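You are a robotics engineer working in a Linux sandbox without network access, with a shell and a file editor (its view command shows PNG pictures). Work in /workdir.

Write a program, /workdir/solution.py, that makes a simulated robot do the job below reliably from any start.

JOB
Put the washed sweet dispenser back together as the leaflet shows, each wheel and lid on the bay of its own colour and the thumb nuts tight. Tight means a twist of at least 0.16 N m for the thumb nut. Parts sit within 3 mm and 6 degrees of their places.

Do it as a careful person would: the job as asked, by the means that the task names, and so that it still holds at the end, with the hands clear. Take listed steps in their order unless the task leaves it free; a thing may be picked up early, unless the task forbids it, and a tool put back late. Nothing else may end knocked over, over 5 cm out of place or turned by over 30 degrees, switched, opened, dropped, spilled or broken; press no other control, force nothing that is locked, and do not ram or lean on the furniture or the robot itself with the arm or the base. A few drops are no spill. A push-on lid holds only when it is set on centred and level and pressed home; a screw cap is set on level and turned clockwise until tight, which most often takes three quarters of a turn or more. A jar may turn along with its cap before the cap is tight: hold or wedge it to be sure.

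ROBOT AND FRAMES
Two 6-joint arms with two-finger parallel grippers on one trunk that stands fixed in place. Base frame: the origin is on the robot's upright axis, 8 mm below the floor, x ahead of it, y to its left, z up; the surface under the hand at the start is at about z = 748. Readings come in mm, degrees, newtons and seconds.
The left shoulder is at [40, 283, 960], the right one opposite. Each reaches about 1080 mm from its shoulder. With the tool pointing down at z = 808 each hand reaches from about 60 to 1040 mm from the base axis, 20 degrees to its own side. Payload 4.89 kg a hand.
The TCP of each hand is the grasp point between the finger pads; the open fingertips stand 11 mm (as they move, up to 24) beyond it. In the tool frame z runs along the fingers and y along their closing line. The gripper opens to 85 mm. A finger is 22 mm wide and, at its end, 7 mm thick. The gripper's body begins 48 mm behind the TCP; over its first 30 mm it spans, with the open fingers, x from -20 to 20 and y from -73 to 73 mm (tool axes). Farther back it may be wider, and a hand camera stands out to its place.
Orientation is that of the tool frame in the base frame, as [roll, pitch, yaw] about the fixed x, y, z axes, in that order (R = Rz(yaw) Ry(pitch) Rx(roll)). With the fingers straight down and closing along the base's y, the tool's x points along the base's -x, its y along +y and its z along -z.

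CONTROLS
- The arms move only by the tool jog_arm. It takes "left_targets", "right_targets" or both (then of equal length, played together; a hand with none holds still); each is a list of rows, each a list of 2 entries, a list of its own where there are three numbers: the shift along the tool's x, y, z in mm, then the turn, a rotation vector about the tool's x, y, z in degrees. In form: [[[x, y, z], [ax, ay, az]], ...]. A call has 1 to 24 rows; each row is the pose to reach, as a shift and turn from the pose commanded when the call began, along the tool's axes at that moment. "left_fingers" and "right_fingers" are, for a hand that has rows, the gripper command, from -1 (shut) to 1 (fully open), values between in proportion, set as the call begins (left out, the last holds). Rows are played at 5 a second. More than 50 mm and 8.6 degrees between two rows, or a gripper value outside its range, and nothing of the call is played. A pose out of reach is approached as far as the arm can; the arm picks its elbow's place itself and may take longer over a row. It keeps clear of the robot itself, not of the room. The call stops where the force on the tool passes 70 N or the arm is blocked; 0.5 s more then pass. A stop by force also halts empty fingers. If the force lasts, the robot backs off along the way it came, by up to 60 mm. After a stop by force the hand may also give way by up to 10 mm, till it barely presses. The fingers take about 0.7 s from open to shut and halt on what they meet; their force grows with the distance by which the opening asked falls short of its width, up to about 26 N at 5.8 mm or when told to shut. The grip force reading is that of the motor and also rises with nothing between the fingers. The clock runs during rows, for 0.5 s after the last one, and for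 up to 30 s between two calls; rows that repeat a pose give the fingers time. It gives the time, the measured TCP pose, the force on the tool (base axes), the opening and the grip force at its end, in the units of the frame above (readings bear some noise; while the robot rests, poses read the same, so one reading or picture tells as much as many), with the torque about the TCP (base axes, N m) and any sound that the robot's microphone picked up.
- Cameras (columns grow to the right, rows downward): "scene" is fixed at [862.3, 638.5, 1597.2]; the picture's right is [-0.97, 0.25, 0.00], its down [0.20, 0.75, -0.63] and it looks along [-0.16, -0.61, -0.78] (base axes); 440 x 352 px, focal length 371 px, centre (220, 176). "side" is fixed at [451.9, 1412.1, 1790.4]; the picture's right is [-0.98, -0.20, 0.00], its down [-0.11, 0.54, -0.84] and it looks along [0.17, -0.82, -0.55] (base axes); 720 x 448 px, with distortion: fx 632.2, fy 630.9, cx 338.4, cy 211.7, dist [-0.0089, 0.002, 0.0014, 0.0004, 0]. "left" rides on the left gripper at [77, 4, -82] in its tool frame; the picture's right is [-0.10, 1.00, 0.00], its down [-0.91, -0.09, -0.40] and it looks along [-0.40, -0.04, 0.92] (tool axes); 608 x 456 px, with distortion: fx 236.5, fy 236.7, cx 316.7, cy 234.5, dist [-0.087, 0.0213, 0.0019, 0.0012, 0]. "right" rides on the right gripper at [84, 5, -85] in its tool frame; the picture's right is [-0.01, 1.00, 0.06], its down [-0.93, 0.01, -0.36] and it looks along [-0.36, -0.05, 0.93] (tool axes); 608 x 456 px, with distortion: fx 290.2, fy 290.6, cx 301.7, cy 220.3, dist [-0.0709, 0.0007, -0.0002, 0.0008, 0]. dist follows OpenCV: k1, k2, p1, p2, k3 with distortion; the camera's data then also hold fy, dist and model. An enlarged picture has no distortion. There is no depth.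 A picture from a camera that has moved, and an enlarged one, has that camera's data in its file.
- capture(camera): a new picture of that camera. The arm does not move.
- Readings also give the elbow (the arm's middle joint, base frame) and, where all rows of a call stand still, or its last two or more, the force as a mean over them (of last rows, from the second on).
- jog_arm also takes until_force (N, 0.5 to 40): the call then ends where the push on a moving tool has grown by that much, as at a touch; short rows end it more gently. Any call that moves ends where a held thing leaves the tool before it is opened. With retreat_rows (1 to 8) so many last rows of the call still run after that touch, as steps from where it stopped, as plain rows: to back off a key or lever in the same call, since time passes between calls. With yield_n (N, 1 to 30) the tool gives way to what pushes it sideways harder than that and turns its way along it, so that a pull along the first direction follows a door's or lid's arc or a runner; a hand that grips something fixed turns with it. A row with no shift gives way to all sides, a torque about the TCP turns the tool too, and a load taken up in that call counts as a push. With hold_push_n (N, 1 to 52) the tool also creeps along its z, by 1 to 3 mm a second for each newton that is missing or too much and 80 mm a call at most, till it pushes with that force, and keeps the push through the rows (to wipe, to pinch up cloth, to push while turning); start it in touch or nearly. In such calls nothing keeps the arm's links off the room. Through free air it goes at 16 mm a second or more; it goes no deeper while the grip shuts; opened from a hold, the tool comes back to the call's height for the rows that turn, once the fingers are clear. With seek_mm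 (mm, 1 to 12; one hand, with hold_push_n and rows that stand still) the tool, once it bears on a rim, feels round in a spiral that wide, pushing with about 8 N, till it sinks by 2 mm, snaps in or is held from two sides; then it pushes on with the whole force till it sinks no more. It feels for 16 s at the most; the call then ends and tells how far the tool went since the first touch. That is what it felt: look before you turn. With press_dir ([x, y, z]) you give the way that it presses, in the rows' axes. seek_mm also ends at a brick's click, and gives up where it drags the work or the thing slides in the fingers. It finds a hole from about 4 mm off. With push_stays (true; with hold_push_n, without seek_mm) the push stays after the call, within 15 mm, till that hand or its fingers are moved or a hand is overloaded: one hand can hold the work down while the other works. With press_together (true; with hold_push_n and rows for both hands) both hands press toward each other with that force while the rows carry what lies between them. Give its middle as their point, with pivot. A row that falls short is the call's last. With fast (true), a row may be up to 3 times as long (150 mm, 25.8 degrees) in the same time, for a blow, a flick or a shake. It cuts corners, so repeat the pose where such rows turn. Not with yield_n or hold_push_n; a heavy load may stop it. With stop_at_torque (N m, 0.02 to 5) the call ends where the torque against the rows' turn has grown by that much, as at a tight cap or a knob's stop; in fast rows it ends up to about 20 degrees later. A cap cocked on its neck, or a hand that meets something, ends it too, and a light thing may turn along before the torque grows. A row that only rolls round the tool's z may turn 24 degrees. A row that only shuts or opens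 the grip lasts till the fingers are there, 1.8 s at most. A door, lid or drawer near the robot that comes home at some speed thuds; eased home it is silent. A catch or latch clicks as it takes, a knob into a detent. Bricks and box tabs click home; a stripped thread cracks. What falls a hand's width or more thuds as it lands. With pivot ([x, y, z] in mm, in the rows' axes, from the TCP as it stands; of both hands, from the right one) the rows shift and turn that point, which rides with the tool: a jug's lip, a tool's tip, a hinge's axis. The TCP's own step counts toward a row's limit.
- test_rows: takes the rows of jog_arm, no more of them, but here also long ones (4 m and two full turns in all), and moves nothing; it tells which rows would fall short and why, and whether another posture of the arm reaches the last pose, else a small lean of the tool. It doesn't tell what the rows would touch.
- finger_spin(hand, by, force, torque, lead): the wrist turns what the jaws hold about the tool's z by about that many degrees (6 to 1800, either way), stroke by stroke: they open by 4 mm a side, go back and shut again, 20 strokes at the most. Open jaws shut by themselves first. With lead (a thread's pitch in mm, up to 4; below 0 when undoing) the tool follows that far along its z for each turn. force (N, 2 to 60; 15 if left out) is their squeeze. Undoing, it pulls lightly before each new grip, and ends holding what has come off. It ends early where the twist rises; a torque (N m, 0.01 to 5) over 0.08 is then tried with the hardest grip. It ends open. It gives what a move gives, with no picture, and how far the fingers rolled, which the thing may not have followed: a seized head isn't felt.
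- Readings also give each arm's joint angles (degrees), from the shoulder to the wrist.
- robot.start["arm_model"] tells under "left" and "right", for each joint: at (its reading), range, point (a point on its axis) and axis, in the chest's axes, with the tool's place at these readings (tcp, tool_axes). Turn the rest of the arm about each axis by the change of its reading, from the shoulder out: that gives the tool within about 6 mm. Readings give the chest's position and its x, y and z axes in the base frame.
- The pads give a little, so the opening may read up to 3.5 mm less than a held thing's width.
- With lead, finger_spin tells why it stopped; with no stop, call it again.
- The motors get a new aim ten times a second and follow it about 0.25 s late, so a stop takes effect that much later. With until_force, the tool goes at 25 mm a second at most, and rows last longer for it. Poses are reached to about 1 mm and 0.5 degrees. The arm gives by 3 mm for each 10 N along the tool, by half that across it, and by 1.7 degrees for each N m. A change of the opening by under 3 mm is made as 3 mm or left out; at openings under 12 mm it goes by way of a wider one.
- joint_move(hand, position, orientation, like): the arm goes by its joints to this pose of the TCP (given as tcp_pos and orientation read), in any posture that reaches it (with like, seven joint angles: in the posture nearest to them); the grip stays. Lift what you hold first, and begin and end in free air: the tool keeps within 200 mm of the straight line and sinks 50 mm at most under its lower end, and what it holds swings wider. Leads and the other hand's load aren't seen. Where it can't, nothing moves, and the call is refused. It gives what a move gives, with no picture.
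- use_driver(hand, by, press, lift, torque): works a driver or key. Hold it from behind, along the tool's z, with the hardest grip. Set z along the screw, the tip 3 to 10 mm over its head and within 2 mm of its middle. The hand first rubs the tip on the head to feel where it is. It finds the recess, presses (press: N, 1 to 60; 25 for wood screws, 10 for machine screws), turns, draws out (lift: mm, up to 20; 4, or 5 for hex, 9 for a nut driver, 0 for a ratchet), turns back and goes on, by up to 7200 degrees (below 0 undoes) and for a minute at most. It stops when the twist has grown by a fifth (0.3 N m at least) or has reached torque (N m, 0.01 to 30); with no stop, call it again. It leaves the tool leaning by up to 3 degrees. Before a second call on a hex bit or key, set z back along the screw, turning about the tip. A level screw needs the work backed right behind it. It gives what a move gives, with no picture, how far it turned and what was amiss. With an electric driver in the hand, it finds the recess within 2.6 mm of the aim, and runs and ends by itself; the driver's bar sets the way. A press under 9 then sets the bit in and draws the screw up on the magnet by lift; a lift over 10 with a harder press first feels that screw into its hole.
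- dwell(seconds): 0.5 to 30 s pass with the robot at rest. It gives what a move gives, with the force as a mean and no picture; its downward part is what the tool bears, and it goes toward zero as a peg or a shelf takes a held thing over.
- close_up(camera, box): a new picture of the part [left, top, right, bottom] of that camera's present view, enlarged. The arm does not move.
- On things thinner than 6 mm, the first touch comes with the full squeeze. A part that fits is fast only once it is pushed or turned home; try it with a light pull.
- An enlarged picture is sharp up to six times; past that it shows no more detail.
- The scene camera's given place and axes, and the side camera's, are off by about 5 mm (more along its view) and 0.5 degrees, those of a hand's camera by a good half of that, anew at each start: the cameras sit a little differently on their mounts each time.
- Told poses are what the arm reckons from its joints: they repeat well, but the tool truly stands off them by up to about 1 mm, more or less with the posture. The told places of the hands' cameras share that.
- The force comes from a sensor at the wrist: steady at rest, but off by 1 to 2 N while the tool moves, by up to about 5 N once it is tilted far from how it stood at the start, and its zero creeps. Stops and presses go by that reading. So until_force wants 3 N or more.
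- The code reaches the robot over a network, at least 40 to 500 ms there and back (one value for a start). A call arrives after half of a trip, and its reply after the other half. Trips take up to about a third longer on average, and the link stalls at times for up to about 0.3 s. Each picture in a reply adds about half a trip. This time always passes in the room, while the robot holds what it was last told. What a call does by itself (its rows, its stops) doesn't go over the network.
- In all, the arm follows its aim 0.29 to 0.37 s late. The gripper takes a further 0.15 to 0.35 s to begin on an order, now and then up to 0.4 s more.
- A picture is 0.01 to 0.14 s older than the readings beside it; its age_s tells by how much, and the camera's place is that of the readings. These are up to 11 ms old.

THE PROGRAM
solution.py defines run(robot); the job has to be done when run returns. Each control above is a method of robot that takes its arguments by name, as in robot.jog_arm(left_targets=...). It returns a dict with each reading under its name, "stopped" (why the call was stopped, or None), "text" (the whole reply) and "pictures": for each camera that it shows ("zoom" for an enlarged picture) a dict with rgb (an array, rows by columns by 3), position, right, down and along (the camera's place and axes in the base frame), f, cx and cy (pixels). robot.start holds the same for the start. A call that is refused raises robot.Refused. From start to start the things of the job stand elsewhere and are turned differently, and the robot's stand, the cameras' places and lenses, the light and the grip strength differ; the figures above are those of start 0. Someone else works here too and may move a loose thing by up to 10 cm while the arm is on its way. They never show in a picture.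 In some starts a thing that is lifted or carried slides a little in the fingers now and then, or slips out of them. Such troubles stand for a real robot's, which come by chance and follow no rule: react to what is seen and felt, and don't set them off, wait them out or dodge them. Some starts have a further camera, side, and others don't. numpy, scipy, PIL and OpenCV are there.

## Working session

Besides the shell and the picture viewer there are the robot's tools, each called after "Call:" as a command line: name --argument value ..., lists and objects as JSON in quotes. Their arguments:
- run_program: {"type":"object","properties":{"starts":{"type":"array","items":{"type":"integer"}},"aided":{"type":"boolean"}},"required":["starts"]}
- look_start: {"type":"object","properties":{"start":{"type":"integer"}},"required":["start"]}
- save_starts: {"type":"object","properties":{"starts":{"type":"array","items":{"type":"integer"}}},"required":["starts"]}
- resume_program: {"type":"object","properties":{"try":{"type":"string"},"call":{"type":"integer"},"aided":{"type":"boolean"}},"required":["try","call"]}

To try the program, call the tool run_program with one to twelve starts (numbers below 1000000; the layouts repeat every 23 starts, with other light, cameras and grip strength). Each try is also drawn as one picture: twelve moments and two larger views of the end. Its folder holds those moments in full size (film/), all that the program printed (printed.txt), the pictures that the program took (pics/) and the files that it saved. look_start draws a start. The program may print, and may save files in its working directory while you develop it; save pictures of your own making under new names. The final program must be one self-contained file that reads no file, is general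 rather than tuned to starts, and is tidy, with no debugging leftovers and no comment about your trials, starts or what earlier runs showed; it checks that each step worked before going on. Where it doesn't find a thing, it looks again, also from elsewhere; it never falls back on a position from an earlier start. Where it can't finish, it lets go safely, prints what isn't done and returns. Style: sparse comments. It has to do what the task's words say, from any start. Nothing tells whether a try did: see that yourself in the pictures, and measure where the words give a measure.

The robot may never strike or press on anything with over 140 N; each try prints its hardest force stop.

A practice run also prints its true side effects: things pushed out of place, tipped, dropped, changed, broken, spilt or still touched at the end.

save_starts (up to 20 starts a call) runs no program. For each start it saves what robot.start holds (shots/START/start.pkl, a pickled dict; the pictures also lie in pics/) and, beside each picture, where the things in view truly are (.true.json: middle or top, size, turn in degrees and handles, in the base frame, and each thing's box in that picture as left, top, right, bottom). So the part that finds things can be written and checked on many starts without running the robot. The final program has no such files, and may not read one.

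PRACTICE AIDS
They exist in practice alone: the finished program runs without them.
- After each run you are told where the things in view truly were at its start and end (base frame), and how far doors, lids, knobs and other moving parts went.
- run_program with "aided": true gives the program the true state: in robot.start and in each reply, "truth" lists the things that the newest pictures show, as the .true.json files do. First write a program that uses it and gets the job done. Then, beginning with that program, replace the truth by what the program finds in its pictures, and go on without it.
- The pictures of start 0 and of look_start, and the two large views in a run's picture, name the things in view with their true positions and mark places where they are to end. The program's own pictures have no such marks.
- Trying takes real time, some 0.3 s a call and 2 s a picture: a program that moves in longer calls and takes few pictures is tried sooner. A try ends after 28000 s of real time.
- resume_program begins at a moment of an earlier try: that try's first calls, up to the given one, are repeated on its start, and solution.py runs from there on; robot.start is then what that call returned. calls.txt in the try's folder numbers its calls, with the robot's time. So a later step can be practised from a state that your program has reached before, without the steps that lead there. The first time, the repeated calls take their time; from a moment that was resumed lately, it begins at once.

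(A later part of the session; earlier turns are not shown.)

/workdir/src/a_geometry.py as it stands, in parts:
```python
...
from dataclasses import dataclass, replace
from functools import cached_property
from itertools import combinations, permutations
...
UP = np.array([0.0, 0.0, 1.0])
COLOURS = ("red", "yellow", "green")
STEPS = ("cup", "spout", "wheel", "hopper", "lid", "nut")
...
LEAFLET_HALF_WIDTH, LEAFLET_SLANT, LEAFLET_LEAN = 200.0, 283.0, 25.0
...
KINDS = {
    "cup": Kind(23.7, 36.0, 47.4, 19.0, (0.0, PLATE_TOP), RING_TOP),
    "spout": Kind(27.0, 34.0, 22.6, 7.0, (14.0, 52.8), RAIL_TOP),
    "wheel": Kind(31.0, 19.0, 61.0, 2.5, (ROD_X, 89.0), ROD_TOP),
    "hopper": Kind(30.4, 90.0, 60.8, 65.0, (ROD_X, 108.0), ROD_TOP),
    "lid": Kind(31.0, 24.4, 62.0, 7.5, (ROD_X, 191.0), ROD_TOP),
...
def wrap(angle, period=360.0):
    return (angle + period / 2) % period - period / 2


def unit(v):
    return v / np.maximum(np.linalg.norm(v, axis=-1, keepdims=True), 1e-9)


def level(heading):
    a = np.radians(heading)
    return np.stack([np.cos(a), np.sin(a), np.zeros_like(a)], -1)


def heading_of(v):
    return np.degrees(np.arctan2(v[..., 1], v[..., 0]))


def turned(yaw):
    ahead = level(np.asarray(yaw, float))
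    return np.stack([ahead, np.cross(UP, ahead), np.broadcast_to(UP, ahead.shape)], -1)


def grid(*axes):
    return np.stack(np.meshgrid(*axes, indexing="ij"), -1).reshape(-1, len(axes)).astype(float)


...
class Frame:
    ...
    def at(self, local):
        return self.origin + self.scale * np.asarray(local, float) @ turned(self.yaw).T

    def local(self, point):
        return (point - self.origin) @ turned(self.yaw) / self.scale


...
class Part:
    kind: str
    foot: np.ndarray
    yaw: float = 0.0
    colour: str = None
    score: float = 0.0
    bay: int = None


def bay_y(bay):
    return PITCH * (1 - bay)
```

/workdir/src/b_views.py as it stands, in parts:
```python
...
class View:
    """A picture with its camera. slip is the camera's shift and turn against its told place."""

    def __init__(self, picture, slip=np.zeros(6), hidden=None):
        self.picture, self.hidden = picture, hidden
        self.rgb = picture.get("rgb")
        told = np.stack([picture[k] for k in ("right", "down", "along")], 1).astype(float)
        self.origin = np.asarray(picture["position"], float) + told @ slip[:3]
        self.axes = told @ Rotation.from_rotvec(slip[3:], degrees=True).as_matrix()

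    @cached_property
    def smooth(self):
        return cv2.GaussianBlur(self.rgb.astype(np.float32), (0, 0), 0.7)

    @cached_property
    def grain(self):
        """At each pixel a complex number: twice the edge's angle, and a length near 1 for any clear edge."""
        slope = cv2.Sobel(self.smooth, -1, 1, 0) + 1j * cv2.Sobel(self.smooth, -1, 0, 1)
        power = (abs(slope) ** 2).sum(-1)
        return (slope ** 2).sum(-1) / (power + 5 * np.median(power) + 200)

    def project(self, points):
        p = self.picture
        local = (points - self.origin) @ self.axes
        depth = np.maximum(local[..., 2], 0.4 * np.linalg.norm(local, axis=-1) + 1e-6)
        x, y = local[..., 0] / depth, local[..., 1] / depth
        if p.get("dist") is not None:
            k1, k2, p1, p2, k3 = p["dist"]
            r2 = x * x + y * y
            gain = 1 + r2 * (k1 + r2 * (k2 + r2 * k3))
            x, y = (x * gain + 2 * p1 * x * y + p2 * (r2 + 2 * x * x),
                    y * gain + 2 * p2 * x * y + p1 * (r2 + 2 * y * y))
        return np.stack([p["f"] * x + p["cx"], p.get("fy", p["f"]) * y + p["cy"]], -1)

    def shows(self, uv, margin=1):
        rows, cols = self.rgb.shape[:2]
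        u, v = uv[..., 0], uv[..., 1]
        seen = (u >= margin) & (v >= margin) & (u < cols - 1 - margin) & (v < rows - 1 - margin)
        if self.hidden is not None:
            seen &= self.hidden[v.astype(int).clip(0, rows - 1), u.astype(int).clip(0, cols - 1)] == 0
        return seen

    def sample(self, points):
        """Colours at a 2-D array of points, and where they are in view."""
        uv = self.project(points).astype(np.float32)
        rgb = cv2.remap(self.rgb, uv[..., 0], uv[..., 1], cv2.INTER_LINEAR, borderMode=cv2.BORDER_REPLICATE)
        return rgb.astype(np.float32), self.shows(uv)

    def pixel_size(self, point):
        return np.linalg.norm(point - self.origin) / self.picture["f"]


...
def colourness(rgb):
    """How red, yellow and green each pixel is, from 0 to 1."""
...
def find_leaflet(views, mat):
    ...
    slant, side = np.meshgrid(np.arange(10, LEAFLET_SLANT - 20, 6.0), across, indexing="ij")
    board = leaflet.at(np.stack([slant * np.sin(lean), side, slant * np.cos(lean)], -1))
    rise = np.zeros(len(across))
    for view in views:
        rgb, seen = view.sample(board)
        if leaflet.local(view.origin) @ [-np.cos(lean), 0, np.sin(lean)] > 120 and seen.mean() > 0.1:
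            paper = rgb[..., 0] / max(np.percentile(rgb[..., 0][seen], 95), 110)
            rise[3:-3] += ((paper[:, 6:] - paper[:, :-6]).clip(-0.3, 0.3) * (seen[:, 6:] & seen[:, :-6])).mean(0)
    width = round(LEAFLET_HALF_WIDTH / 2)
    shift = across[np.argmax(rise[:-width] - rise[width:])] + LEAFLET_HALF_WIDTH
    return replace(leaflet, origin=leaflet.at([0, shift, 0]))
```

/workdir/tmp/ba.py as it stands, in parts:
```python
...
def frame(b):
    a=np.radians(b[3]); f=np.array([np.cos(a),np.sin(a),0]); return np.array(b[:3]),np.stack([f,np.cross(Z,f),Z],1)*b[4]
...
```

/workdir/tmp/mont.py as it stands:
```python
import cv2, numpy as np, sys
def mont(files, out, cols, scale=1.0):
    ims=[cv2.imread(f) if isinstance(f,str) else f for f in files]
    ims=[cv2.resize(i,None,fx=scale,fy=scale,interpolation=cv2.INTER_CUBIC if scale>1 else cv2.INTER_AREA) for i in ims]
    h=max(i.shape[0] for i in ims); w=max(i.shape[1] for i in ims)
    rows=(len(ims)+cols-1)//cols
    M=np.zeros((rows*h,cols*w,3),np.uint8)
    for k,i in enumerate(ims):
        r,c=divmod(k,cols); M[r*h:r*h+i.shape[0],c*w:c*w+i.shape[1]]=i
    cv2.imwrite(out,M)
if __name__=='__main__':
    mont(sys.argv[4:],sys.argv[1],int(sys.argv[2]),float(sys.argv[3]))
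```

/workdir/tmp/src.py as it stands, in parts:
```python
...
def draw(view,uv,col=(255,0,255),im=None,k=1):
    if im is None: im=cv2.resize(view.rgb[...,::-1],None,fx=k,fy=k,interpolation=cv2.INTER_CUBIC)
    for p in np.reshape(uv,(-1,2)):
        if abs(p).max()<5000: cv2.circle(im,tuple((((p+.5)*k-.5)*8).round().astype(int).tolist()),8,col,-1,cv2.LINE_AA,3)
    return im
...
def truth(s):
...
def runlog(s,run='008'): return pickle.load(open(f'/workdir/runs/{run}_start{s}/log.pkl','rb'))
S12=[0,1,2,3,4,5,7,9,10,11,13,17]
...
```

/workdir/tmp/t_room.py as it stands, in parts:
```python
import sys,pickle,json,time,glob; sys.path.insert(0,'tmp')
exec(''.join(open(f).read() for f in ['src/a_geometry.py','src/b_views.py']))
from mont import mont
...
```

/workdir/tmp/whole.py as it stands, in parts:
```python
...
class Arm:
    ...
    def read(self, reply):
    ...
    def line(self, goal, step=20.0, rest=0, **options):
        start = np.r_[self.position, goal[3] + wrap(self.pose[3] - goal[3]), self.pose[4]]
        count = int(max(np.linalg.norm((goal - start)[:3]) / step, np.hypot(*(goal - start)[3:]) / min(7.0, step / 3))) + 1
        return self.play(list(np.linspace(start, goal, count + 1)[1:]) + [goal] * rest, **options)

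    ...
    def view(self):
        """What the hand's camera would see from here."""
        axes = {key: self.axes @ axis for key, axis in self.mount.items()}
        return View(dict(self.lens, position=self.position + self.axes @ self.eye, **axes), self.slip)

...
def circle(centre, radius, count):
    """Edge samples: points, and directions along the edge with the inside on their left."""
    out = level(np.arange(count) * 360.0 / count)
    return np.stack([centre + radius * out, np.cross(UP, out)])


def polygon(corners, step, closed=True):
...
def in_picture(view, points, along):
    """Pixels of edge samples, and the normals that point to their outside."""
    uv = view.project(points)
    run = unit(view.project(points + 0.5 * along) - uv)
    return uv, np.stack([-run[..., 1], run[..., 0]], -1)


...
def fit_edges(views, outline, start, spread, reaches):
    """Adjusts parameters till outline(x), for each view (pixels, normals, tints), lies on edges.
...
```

View /workdir/tmp/a.png

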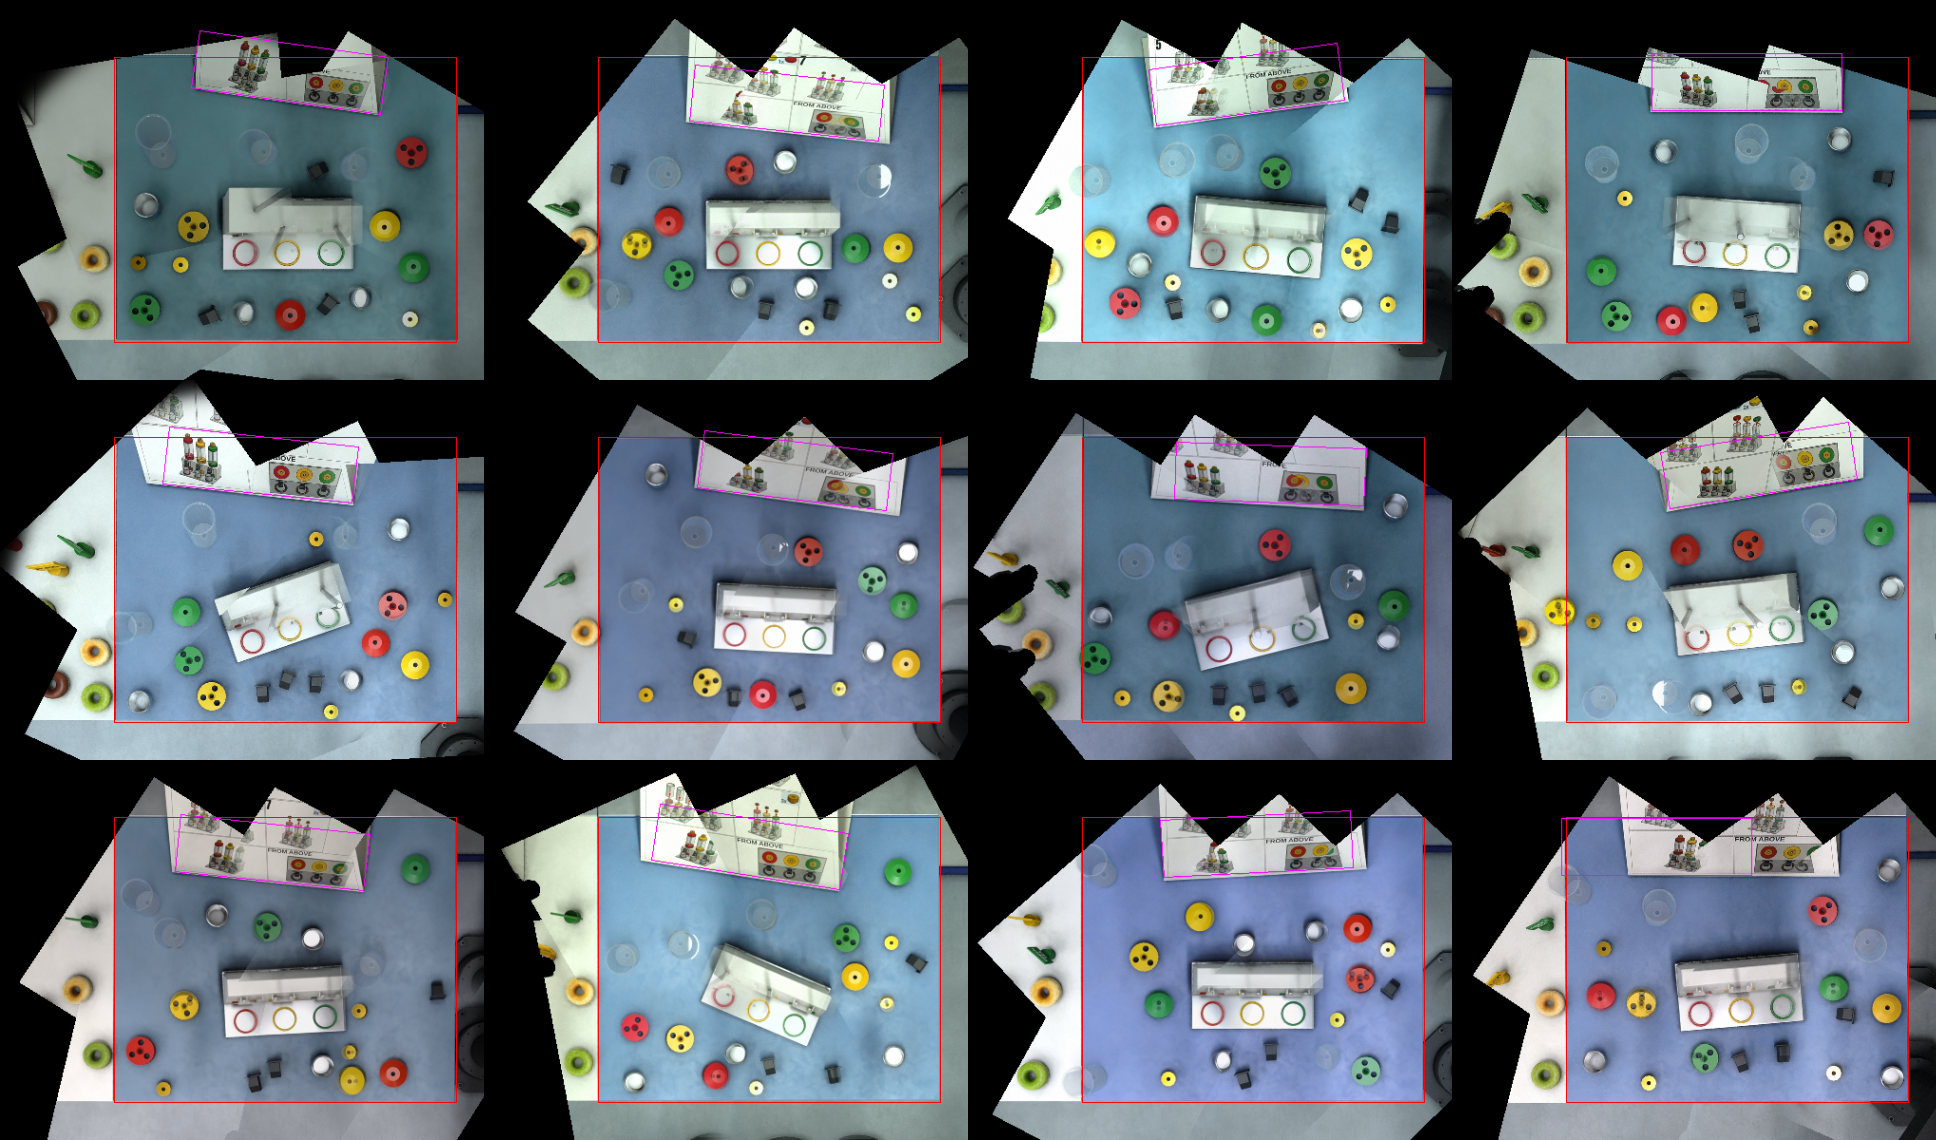

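```bash
cd /workdir && python3 - <<'E'
p='src/b_views.py'; t=open(p).read()
a=t.index("    width = round(LEAFLET_HALF_WIDTH / 2)")
t=t[:a]+'''    widths = (across[None] - across[:, None]) / (2 * LEAFLET_HALF_WIDTH)
    fit = np.where((widths > 0.9) & (widths < 1.3), rise[:, None] - rise[None], -np.inf)
    right, left = np.unravel_index(np.argmax(fit), fit.shape)
    return Frame(leaflet.at([0, (across[left] + across[right]) / 2, 0]), leaflet.yaw, widths[right, left])


'''
t=t.replace('''        self.rgb = picture.get("rgb")
''','''        self.rgb, self.grains = picture.get("rgb"), {}
''')
a=t.index("    @cached_property\n    def grain"); b=t.index("    def project")
t=t[:a]+'''    def grain(self, blur):
        """At each pixel a vector at twice the edge's angle, of a length near 1 for any clear edge."""
        blur = round(2 * blur) / 2
        if blur not in self.grains and blur:
            self.grains[blur] = cv2.GaussianBlur(self.grain(0), (0, 0), blur)
        elif blur not in self.grains:
            du, dv = cv2.Sobel(self.smooth, -1, 1, 0), cv2.Sobel(self.smooth, -1, 0, 1)
            power = (du * du + dv * dv).sum(-1, keepdims=True)
            self.grains[blur] = np.stack([du * du - dv * dv, 2 * du * dv], -1).sum(2) / (power + 5 * np.median(power) + 200)
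        return self.grains[blur]

'''+t[b:]
open(p,'w').write(t)
p='src/a_geometry.py'; t=open(p).read()
t=t.replace('''    score: float = 0.0
    bay: int = None
''','''    score: float = 0.0
    bay: int = None
    lie: Rotation = Rotation.identity()  # how it is tipped, before the yaw

    @property
    def axes(self):
        return turned(self.yaw) @ self.lie.as_matrix()

    def middle(self, scale):
        return self.foot + KINDS[self.kind].height * scale / 2 * self.axes[:, 2]

    def moved(self, change, scale):
        """The part after a shift and a turn (a rotation vector) about its middle."""
        axes = Rotation.from_rotvec(change[3:], degrees=True).as_matrix() @ self.axes
        yaw = self.yaw + change[5]
        part = replace(self, yaw=yaw, lie=Rotation.from_matrix(turned(yaw).T @ axes))
        return replace(part, foot=self.foot + change[:3] + self.middle(scale) - part.middle(scale))
''')
open(p,'w').write(t)
E
cat > src/f_parts.py <<'E'
# ---------------------------------------------------------------- seeing the parts

# Sections (radius, z) of the round parts; the nut's rim has twelve flats.
SECTIONS = {
    "cup": [(0, 0), (21, 0), (23.85, 36), (20.6, 36), (18.3, 4), (0, 4)],
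    "wheel": [(8.2, 0), (30.7, 0), (30.7, 19.1), (8.2, 19.1), (5, 14.3), (5, 4.8)],
    "hopper": [(8.2, 0), (30.2, 0), (30.2, 90.3), (28, 90.3), (26.8, 5.3), (5, 5.3)],
    "lid": [(8.2, 0), (25, 0), (26.3, 7.3), (30.7, 7.3), (30.7, 16.9), (14.8, 24.3), (5, 24.3), (5, 5)],
    "nut": [(6, 0), (9.6, 0), (9.6, 5.3), (15.4, 5.3), (15.4, 17.1), (4.4, 17.1), (4.4, 2)],
}
POCKET_CIRCLE, POCKET_RADIUS = 18.55, 6.7
# The spout is two prisms along y: (outline in x and z, half width).
SPOUT = [([(21.5, 0), (24.5, 0), (24.5, 33.8), (21.5, 33.8)], 16.35),
         ([(-13, 0), (21.5, 0), (21.5, 31.7), (1.9, 31.7), (-13, 18.9)], 10.9)]
FACES = {"wheel": (27.5, 19), "lid": (23, 20.5), "nut": (10, 17), "spout": (7, 28), "cup": (22, 36), "hopper": (18, 5)}
LOOKS_ALIKE = {"spout": 360, "wheel": 120, "nut": 30}  # after this turn a part looks the same
ON_TABLE = np.eye(6)[[0, 1, 5]]


def sides(outline):
    return zip(outline, outline[1:] + outline[:1])


def within(outline, x, z):
    crossings = [((z0 > z) != (z1 > z)) & (x < x0 + (x1 - x0) * (z - z0) / (z1 - z0))
                 for (x0, z0), (x1, z1) in sides(outline) if z0 != z1]
    return np.logical_xor.reduce(crossings)


def inside(kind, points):
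    x, y, z = np.moveaxis(points, -1, 0)
    if kind == "spout":
        return np.any([(abs(y) < half) & within(outline, x, z) for outline, half in SPOUT], 0)
    return within(SECTIONS[kind], np.hypot(x, y) + 0.05, z)


@lru_cache(maxsize=None)
def creases(kind, step):
    """Samples of a part's sharp edges, in its own frame."""
    def rim(centre, radius):
        if kind == "nut" and radius > 10:
            return polygon(centre + radius / np.cos(np.radians(15)) * level(np.arange(15, 360, 30.0)), step)
        return circle(centre, radius, max(8, int(6 * radius / step)))

    if kind == "spout":
        edges = [polygon([(x, y, z) for x, z in outline], step) for outline, half in SPOUT for y in (-half, half)]
        edges += [polygon([(x, -half, z), (x, half, z)], step, False) for outline, half in SPOUT for x, z in outline]
    else:
        edges = [rim(z * UP, radius) for radius, z in SECTIONS[kind] if radius]
    if kind == "wheel":
        edges += [rim(POCKET_CIRCLE * out + z * UP, POCKET_RADIUS)
                  for out in level(np.arange(0, 360, 120.0)) for z in (0, KINDS[kind].height)]
    return np.concatenate(edges, 1)


def part_edges(part, eye, scale, step):
    """Samples of the edges that show from eye, in the part's own frame."""
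    eye = (eye - part.foot) @ part.axes / scale
    edges = [creases(part.kind, step)]
    for (r0, z0), (r1, z1) in sides(SECTIONS.get(part.kind, [])):
        if z1 > z0 and part.kind != "nut":
            grazing = (r0 + (r1 - r0) * (eye[2] - z0) / (z1 - z0)) / (np.hypot(*eye[:2]) + 1e-6)
            if abs(grazing) < 0.9:
                edges += [polygon([r0 * out + z0 * UP, r1 * out + z1 * UP], step, False)
                          for out in level(heading_of(eye) + np.degrees(np.arccos(grazing)) * np.array([-1, 1]))]
    points, along = edges = np.concatenate(edges, 1)
    sight = unit(eye - points)
    shown = abs((sight * along).sum(1)) < 0.97
    if part.kind != "hopper":
        shown &= ~inside(part.kind, points + np.r_[0.6, 1.5:66:1.5][:, None, None] * sight).any(0)
    return scale * edges[:, shown]


def edge_support(view, part, scale, shifts=np.zeros((1, 3)), blur=0.0):
    """How well the picture's edges follow those of the part at each shift, from 0 to 1."""
    points, along = part_edges(part, view.origin, scale, 2.0 if blur < 1 else 5.0) @ part.axes.T
    _, normal = in_picture(view, part.foot + points, along)
    uv = view.project((part.foot + shifts)[:, None] + points)
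    shown = view.shows(uv)
    col, row = np.moveaxis(np.where(shown[..., None], uv + 0.5, 0).astype(int), -1, 0)
    found = view.grain(max(blur / view.pixel_size(part.middle(scale)), 0.5))[row, col]
    a, b = normal.T
    match = (found[..., 0] * (a * a - b * b) + found[..., 1] * 2 * a * b) * shown
    return match.sum(-1) / np.maximum(shown.sum(-1), 0.75 * len(points))


def fit_part(view, part, scale, freedoms=ON_TABLE, reach=2.0):
    """The part moved along freedoms (rows of a shift and a turn) till its outline lies on edges."""
    edges = part_edges(part, view.origin, scale, 2.0)

    def outline(x):
        trial = part.moved(x @ freedoms, scale)
        points, along = edges @ trial.axes.T
        return [(*in_picture(view, trial.foot + points, along), None)]

    pixel = view.pixel_size(part.middle(scale))
    reaches = [max(round(share * reach / pixel), 2) for share in (1, 0.6, 0.3)]
    x, _ = fit_edges([view], outline, np.zeros(len(freedoms)), np.full(len(freedoms), 5.0), reaches)
    fitted = part.moved(x @ freedoms, scale)
    return replace(fitted, score=edge_support(view, fitted, scale)[0])


def face_colours(view, part, scale, shifts=np.zeros((1, 3))):
    """How red, yellow, green and dark the part's face is at each shift."""
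    radius, z = FACES[part.kind]
    face = scale * circle(z * UP, radius, 8)[0] @ part.axes.T
    rgb, seen = view.sample((part.foot + shifts)[:, None] + face)
    dark = rgb.max(-1) < 0.7 * np.median(view.rgb[::8, ::8, 2])
    return (np.stack([*colourness(rgb), dark], -1) * seen[..., None]).sum(1) / np.maximum(seen.sum(1), 1)[:, None]


def colour_suits(kind, colours):
    strongest = colours[:, :3].max(1)
    return {"spout": (colours[:, 3] > 0.6) & (strongest < 0.3), "nut": colours[:, 1] > 0.3,
            "wheel": strongest > 0.25, "lid": strongest > 0.25}.get(kind, strongest < 0.4)


def settle_on(view, part, scale, reach):
    """The best place and yaw for the part within reach of where it is taken to be."""
    shifts = grid(*[np.arange(-reach, reach + 0.1, 1.5)] * 2, [0])
    trials = [part.moved(np.r_[0, 0, 0, 0, 0, turn], scale) for turn in np.arange(0, LOOKS_ALIKE.get(part.kind, 10), 10.0)]
    support = np.array([edge_support(view, trial, scale, shifts, 1.0) for trial in trials])
    turn, shift = np.unravel_index(np.argmax(support), support.shape)
    return fit_part(view, replace(trials[turn], foot=trials[turn].foot + shifts[shift]), scale, reach=1.5)


def sightings(view, kind, scale, spots):
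    """The likeliest parts of a kind that the picture shows at some of the spots."""
    spots = spots[view.shows(view.project(spots))]
    support = np.zeros(len(spots))
    cells = (spots[:, :2] // 120) @ [1, 1000]
    for cell in np.unique(cells):
        here = np.flatnonzero(cells == cell)
        part = Part(kind, spots[here].mean(0))
        here = here[colour_suits(kind, face_colours(view, part, scale, spots[here] - part.foot))]
        for yaw in np.arange(0, LOOKS_ALIKE.get(kind, 20), 20.0) if len(here) else ():
            support[here] = np.maximum(support[here], edge_support(view, replace(part, yaw=yaw), scale, spots[here] - part.foot, 1.5))
    found = []
    while len(found) < 6 and support.max(initial=0) > 0.09:
        foot = spots[np.argmax(support)]
        support[np.linalg.norm(spots - foot, axis=1) < 25] = 0
        part = settle_on(view, Part(kind, foot), scale, 3.0)
        if kind in ("wheel", "lid"):
            part.colour = COLOURS[np.argmax(face_colours(view, part, scale)[0, :3])]
        found.append(part)
    return found


E
sed -i 's/from functools import cached_property/from functools import cached_property, lru_cache/' src/a_geometry.py
python3 tmp/t_room2.py | cut -c1-150
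cat > tmp/t_det.py <<'E'
from src import *
cal=pickle.load(open('tmp/cal.pkl','rb')); rooms=pickle.load(open('tmp/rooms2.pkl','rb')); out={}
for s in S12:
    L=runlog(s); side,sv=L['survey']; base,mat,lf=[Frame(*f) for f in rooms[s]]; V=[View(p,cal[s,side][1],h) for p,h in sv]
    spots=mat.at(grid(np.arange(-300,300,3.),np.arange(-360,470,3.),[0]))
    b=base.local(spots); l=lf.local(spots)
    spots=spots[~((b[:,0]>-40)&(b[:,0]<122)&(abs(b[:,1])<144))&~((l[:,0]>-5)&(abs(l[:,1])<205))]
    t=time.time(); F=[(i,p) for i,v in enumerate(V) for k in STEPS for p in sightings(v,k,base.scale,spots)]
    print(s,round(time.time()-t,1),round(lf.scale,2),flush=True); out[s]=[(i,p.kind,p.foot,p.yaw,p.colour,p.score) for i,p in F]
pickle.dump(out,open('tmp/det.pkl','wb'))
E
python3 tmp/t_det.py
cat > tmp/t_det2.py <<'E'
from src import *
D=pickle.load(open('tmp/det.pkl','rb'))
for s,F in D.items():
    T=truth(s); line=[]
    for k in STEPS:
        tp=[max([f[5] for f in F if f[1]==k and np.hypot(*(f[2]-t.foot)[:2])<5 and (k!='spout' or abs(wrap(f[3]-t.yaw))<8)],default=0) for t in T if t.kind==k]
        fp=[f for f in F if f[1]==k and all(np.hypot(*(f[2]-t.foot)[:2])>15 for t in T if t.kind==k)]
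        on=[f[5] for f in fp if any(np.hypot(*(f[2]-t.foot)[:2])<35 for t in T)]
        off=[f[5] for f in fp if not any(np.hypot(*(f[2]-t.foot)[:2])<35 for t in T)]
        line.append(f"{k} {min(tp):.2f}/{max(on,default=0):.2f}/{max(off,default=0):.2f}")
    print(s,' | '.join(line))
E
python3 tmp/t_det2.py
```

```text
0 0.6 mat moved [ 2. -8.] -2 leaf moved [0. 4.] 0 parts [-245. -270.] [101. 306.] base [-114.   -4.] 0 leaf [208.  -3.] -8
1 0.5 mat moved [  4. -41.] 0 leaf moved [-0. -9.] 0 parts [-266. -272.] [ 80. 316.] base [-114.    2.] 0 leaf [144. -35.] -6
2 0.5 mat moved [ 2. -3.] -1 leaf moved [ -3. -12.] 0 parts [-252. -289.] [ 91. 330.] base [-121.   -5.] -5 leaf [182.  12.] 8
3 0.5 mat moved [-12.  -4.] 1 leaf moved [-8. 12.] 1 parts [-264. -298.] [119. 284.] base [-114.    4.] -4 leaf [187. -29.] 0
4 0.5 mat moved [-4. -1.] 0 leaf moved [ -3. -20.] 0 parts [-256. -333.] [102. 304.] base [-105.   -9.] 19 leaf [184.  74.] -6
5 0.5 mat moved [ -8. -12.] 0 leaf moved [-14. -21.] -1 parts [-259. -290.] [209. 266.] base [-121.  -10.] -3 leaf [169. -63.] -7
7 0.5 mat moved [-17.   5.] 0 leaf moved [-13.  23.] 0 parts [-250. -294.] [146. 332.] base [-126.  -17.] 14 leaf [164. -13.] -2
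9 0.5 mat moved [ 1. -0.] 0 leaf moved [ 5. -3.] 0 parts [-259. -320.] [102. 368.] base [-114.   -4.] 6 leaf [181. -51.] 9
10 0.5 mat moved [-6. -1.] 0 leaf moved [-2.  6.] 0 parts [-269. -318.] [186. 301.] base [-126.    1.] 3 leaf [166.  30.] -6
11 0.5 mat moved [ 4. -9.] -1 leaf moved [-13.   1.] 2 parts [-268. -301.] [179. 299.] base [-108.   22.] -23 leaf [180.  54.] -9
13 0.5 mat moved [-2.  1.] 0 leaf moved [-8. -6.] 0 parts [-254. -292.] [179. 335.] base [-114.    2.] 0 leaf [185. -29.] 3
17 0.5 mat moved [1. 5.] 0 leaf moved [ 1. -9.] 0 parts [-256. -321.] [182. 335.] base [-108.   -7.] 5 leaf [178.   4.] 0
0 13.1 0.99
1 12.2 1.06
2 11.9 1.03
3 11.4 1.02
4 11.5 1.08
5 11.5 1.08
7 11.0 1.12
9 11.1 1.06
10 11.6 1.02
11 10.7 1.08
13 11.6 1.09
17 11.3 1.15
0 cup 0.77/0.43/0.55 | spout 0.77/0.34/0.41 | wheel 0.91/0.60/0.59 | hopper 0.66/0.36/0.40 | lid 0.92/0.68/0.71 | nut 0.92/0.92/0.98
1 cup 0.76/0.40/0.40 | spout 0.00/0.38/0.49 | wheel 0.89/0.58/0.51 | hopper 0.00/0.35/0.27 | lid 0.84/0.67/0.61 | nut 0.87/0.70/0.92
2 cup 0.81/0.48/0.47 | spout 0.79/0.48/0.39 | wheel 0.93/0.59/0.45 | hopper 0.50/0.41/0.27 | lid 0.91/0.69/0.57 | nut 0.96/0.80/0.93
3 cup 0.79/0.51/0.46 | spout 0.72/0.36/0.46 | wheel 0.93/0.58/0.57 | hopper 0.63/0.41/0.31 | lid 0.84/0.68/0.77 | nut 0.98/0.63/0.93
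4 cup 0.65/0.49/0.46 | spout 0.80/0.43/0.37 | wheel 0.89/0.59/0.57 | hopper 0.45/0.41/0.28 | lid 0.84/0.69/0.78 | nut 0.88/0.82/0.95
5 cup 0.74/0.62/0.51 | spout 0.81/0.46/0.42 | wheel 0.93/0.59/0.63 | hopper 0.56/0.43/0.33 | lid 0.91/0.71/0.84 | nut 0.93/0.93/0.92
7 cup 0.65/0.36/0.39 | spout 0.69/0.36/0.37 | wheel 0.86/0.57/0.54 | hopper 0.50/0.39/0.31 | lid 0.81/0.71/0.64 | nut 0.97/0.88/0.97
9 cup 0.81/0.43/0.60 | spout 0.82/0.39/0.45 | wheel 0.92/0.60/0.60 | hopper 0.52/0.40/0.42 | lid 0.87/0.66/0.71 | nut 0.90/0.87/0.91
10 cup 0.81/0.50/0.63 | spout 0.79/0.41/0.46 | wheel 0.93/0.59/0.63 | hopper 0.52/0.54/0.37 | lid 0.85/0.69/0.79 | nut 0.87/0.92/0.91
11 cup 0.81/0.49/0.54 | spout 0.83/0.38/0.43 | wheel 0.93/0.59/0.59 | hopper 0.47/0.47/0.43 | lid 0.87/0.70/0.77 | nut 0.00/0.92/0.95
13 cup 0.79/0.48/0.46 | spout 0.84/0.43/0.42 | wheel 0.90/0.59/0.60 | hopper 0.44/0.45/0.37 | lid 0.90/0.70/0.82 | nut 0.97/0.93/0.94
17 cup 0.61/0.40/0.46 | spout 0.79/0.35/0.39 | wheel 0.89/0.59/0.59 | hopper 0.42/0.39/0.24 | lid 0.87/0.66/0.71 | nut 0.95/0.52/0.93
```

```bash
cd /workdir && cat > tmp/t_det3.py <<'E'
from src import *
D=pickle.load(open('tmp/det.pkl','rb')); rooms=pickle.load(open('tmp/rooms2.pkl','rb')); cal=pickle.load(open('tmp/cal.pkl','rb'))
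USUAL=dict(cup=.8,spout=.82,wheel=.93,hopper=.6,lid=.92,nut=1.05); ims=[]
for s,F in D.items():
    T=truth(s); base,mat,lf=[Frame(*f) for f in rooms[s]]; L=runlog(s); side,sv=L['survey']; V=[View(p,cal[s,side][1],h) for p,h in sv]
    keep=[]
    for f in sorted(F,key=lambda f:-f[5]/USUAL[f[1]]):
        if f[5]/USUAL[f[1]]>.55 and all(np.linalg.norm(f[2]-g[2])>.7*(KINDS[f[1]].radius+KINDS[g[1]].radius) for g in keep): keep.append(f)
    err=[]
    for f in keep:
        m=[t for t in T if t.kind==f[1] and np.hypot(*(f[2]-t.foot)[:2])<5]
        if m: T.remove(m[0]); err.append((f[2]-m[0].foot)[:2])
        elif not(f[1]=='nut' and f[5]>.85 and mat.local(f[2])[1]<360):
            print(s,'extra',f[1],mat.local(f[2]).round()[:2],round(f[5]/USUAL[f[1]],2))
            v=V[f[0]]; p=Part(f[1],f[2],f[3]); E=part_edges(p,v.origin,base.scale,3.)@p.axes.T; im=draw(v,v.project(p.foot+E[0]),k=2); c=v.project(p.middle(1))*2
            ims.append(cv2.getRectSubPix(im,(220,220),tuple(c.tolist())))
    print(s,len(keep),'missing',[(t.kind,mat.local(t.foot).round()[:2]) for t in T],np.mean(err,0),np.std(err,0))
mont(ims[:40],'tmp/a.png',8,1)
E
python3 tmp/t_det3.py | awk '/extra/{printf "%s ",$0; next}{print "\n"$0}' | sed 's/extra //g'
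```

```text
0 lid [-126.  392.] 0.77 0 lid [-239.  413.] 0.77 0 hopper [-40. 154.] 0.66 
0 20 missing [] [-0.27  0.5 ] [0.36 0.34]
1 lid [-178.  402.] 0.67 1 lid [-87. 386.] 0.66 1 spout [ 42. -91.] 0.6 
1 19 missing [('spout', array([ 47., 314.])), ('hopper', array([-203.,  316.]))] [0.37 0.08] [0.45 0.25]
2 lid [-150.  426.] 0.61 2 lid [-244.  441.] 0.58 
2 20 missing [] [-0.49  0.26] [0.55 0.51]
3 lid [-153.  420.] 0.83 3 lid [-247.  433.] 0.81 3 spout [10.  1.] 0.56 
3 21 missing [] [ 0.57 -0.95] [0.29 0.38]
4 lid [-248.  391.] 0.84 4 lid [-154.  394.] 0.74 4 lid [-219.  471.] 0.72 
4 21 missing [] [ 0.36 -0.52] [0.32 0.37]
5 lid [-111.  382.] 0.91 5 lid [-202.  440.] 0.83 
5 20 missing [] [ 0.69 -0.63] [0.43 0.45]
7 lid [-141.  449.] 0.7 7 lid [-244.  442.] 0.65 
7 20 missing [] [-0.66 -0.26] [0.34 0.43]
9 lid [-200.  397.] 0.77 9 lid [-117.  440.] 0.75 
9 20 missing [] [0.02 0.57] [0.26 0.41]
10 lid [-201.  390.] 0.85 10 lid [-61. 431.] 0.84 10 hopper [-45. 388.] 0.62 
10 21 missing [] [ 0.06 -0.42] [0.33 0.28]
11 lid [-70. 393.] 0.84 11 lid [-217.  397.] 0.82 11 cup [-268.   26.] 0.57 
11 20 missing [('nut', array([-268.,   27.]))] [0.11 0.38] [0.39 0.35]
13 lid [-243.  458.] 0.89 13 lid [-65. 430.] 0.87 13 hopper [-47. 388.] 0.61 13 hopper [-232.  411.] 0.57 
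13 22 missing [] [-0.7   0.29] [0.44 0.35]
17 lid [-241.  396.] 0.77 17 lid [-91. 387.] 0.75 
17 20 missing [] [-1.02  0.47] [0.34 0.44]
```

View /workdir/tmp/a.png

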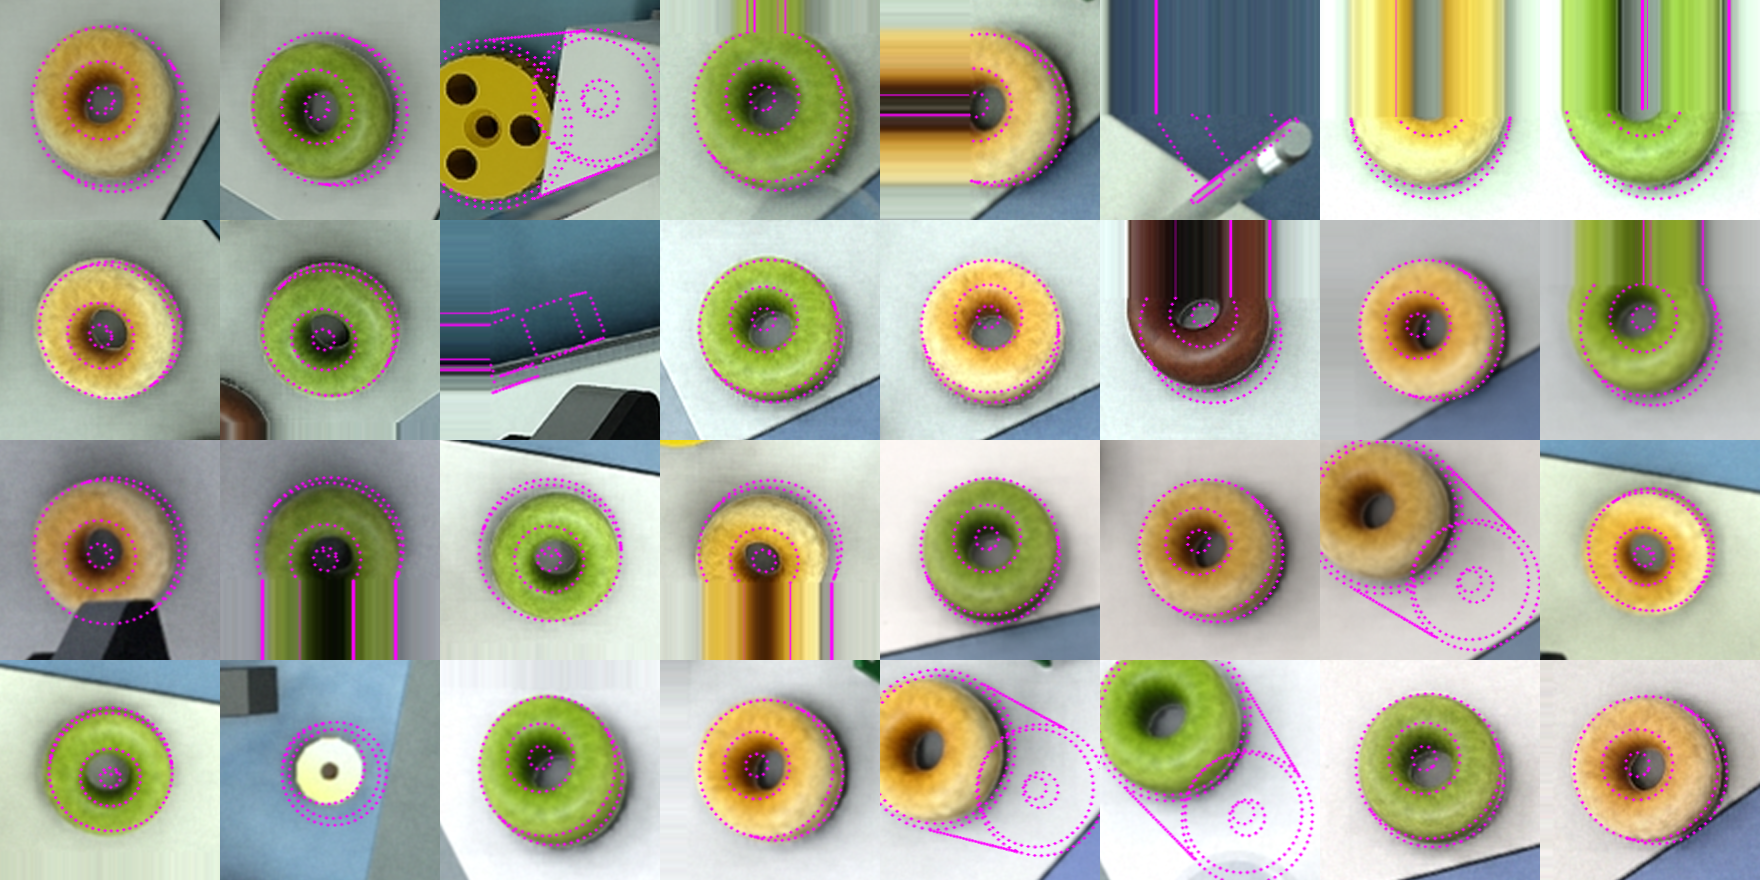

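```bash
cd /workdir && python3 - <<'E'
p='src/b_views.py'; t=open(p).read()
a=t.index("            du, dv = cv2.Sobel"); b=t.index("        return self.grains[blur]")
t=t[:a]+'''            du, dv = cv2.Sobel(self.smooth, -1, 1, 0), cv2.Sobel(self.smooth, -1, 0, 1)
            power = (du * du + dv * dv).sum(-1)
            shading = sum(cv2.GaussianBlur(slope, (0, 0), 2.5) ** 2 for slope in (du, dv)).sum(-1)
            weight = np.clip(2.2 - 2.8 * shading / (power + 1), 0, 1) / (power + 4 * np.median(power) + 100)
            self.grains[blur] = np.stack([du * du - dv * dv, 2 * du * dv], -1).sum(2) * weight[..., None]
'''+t[b:]
t=t.replace("near 1 for any clear edge","near 1 on any sharp edge")
open(p,'w').write(t)
p='src/f_parts.py'; t=open(p).read()
t=t.replace('''    dark = rgb.max(-1) < 0.7 * np.median(view.rgb[::8, ::8, 2])
    return (np.stack([*colourness(rgb), dark], -1)''','''    dark = rgb.max(-1) < 0.85 * np.median(view.rgb[::8, ::8, 2])
    return (np.stack([*colourness(rgb), dark, rgb[..., 0] > 235], -1)''').replace("How red, yellow, green and dark","How red, yellow, green, dark and glaring")
t=t.replace('"nut": colours[:, 1] > 0.3,','"nut": colours[:, 1] + colours[:, 4] > 0.3,')
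t=t.replace("support.max(initial=0) > 0.09","support.max(initial=0) > 0.07")
open(p,'w').write(t)
E
python3 tmp/t_det.py >/dev/null; python3 tmp/t_det2.py; python3 - <<'E'
import sys; sys.path.insert(0,'tmp')
from src import *
D=pickle.load(open('tmp/det.pkl','rb'))
for t in truth(1):
    if t.kind in('spout','hopper'): print(t.kind,t.foot,t.yaw,[(f[0],f[2].round(),round(f[3]),round(float(f[5]),2)) for f in D[1] if f[1]==t.kind and np.linalg.norm(f[2]-t.foot)<110 and f[5]>.3])
E
cat runs/008_start1/printed.txt
```

```text
0 cup 0.71/0.24/0.34 | spout 0.72/0.29/0.43 | wheel 0.87/0.51/0.38 | hopper 0.66/0.20/0.22 | lid 0.90/0.63/0.43 | nut 0.90/0.86/0.93
1 cup 0.73/0.27/0.29 | spout 0.67/0.32/0.39 | wheel 0.83/0.55/0.34 | hopper 0.24/0.26/0.17 | lid 0.83/0.63/0.48 | nut 0.75/0.66/0.96
2 cup 0.73/0.25/0.32 | spout 0.74/0.31/0.32 | wheel 0.90/0.51/0.32 | hopper 0.49/0.27/0.18 | lid 0.88/0.64/0.45 | nut 0.92/0.66/0.88
3 cup 0.69/0.36/0.32 | spout 0.72/0.31/0.37 | wheel 0.86/0.51/0.49 | hopper 0.61/0.23/0.27 | lid 0.83/0.62/0.62 | nut 0.96/0.65/0.82
4 cup 0.60/0.34/0.33 | spout 0.78/0.36/0.34 | wheel 0.87/0.56/0.46 | hopper 0.46/0.24/0.23 | lid 0.84/0.62/0.62 | nut 0.86/0.77/0.88
5 cup 0.69/0.35/0.32 | spout 0.74/0.34/0.42 | wheel 0.90/0.56/0.47 | hopper 0.54/0.27/0.24 | lid 0.89/0.65/0.67 | nut 0.86/0.90/0.83
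7 cup 0.62/0.27/0.33 | spout 0.67/0.28/0.44 | wheel 0.84/0.53/0.41 | hopper 0.51/0.23/0.21 | lid 0.81/0.60/0.52 | nut 0.95/0.87/0.93
9 cup 0.71/0.30/0.39 | spout 0.73/0.34/0.39 | wheel 0.86/0.54/0.41 | hopper 0.53/0.27/0.21 | lid 0.86/0.62/0.51 | nut 0.88/0.82/0.85
10 cup 0.67/0.34/0.31 | spout 0.75/0.34/0.38 | wheel 0.87/0.52/0.46 | hopper 0.53/0.32/0.22 | lid 0.85/0.63/0.66 | nut 0.85/0.80/0.85
11 cup 0.69/0.33/0.38 | spout 0.79/0.40/0.33 | wheel 0.89/0.55/0.46 | hopper 0.50/0.30/0.27 | lid 0.86/0.67/0.56 | nut 0.89/0.86/0.92
13 cup 0.68/0.29/0.28 | spout 0.78/0.39/0.40 | wheel 0.83/0.52/0.45 | hopper 0.40/0.27/0.21 | lid 0.87/0.66/0.65 | nut 0.92/0.82/0.88
17 cup 0.59/0.30/0.33 | spout 0.75/0.34/0.33 | wheel 0.86/0.52/0.42 | hopper 0.43/0.23/0.18 | lid 0.83/0.64/0.55 | nut 0.87/0.51/0.90
spout [1000.52 -348.71  744.  ] 254.0 [(3, array([1001., -349.,  744.]), 254, 0.67)]
hopper [ 899. -356.  744.] 3.0 [(2, array([ 898., -355.,  744.]), 0, 0.39), (3, array([ 899., -356.,  744.]), 0, 0.44)]
spout [696.05 -66.6  744.  ] 259.0 [(1, array([696., -66., 744.]), 260, 0.72), (4, array([686., -89., 744.]), 97, 0.3)]
hopper [ 455. -352.  744.] -28.0 [(4, array([ 456., -351.,  744.]), -5, 0.42), (5, array([ 455., -352.,  744.]), 0, 0.39)]
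spout [561.14 -64.62 744.  ] 258.0 [(0, array([562., -65., 744.]), 258, 0.7), (0, array([ 598., -144.,  744.]), 170, 0.32), (1, array([561., -65., 744.]), 257, 0.74)]
hopper [1003.  -99.  744.] 61.0 []
right Frame(origin=array([ 688.77629854, -187.68944763,  748.00675067]), yaw=np.float64(269.9251279368038), scale=np.float64(0.9493295742944927)) [ 3.64  0.01 -6.16  0.19  0.16  0.01] 0.8
cpu 1.806552704
left Frame(origin=array([ 688.75183558, -186.61858044,  747.81819135]), yaw=np.float64(270.04438451794994), scale=np.float64(0.9496126427948095)) [-0.41  1.38  1.11 -0.05 -0.27  0.08] 0.82
cpu 1.0605606460000003
```

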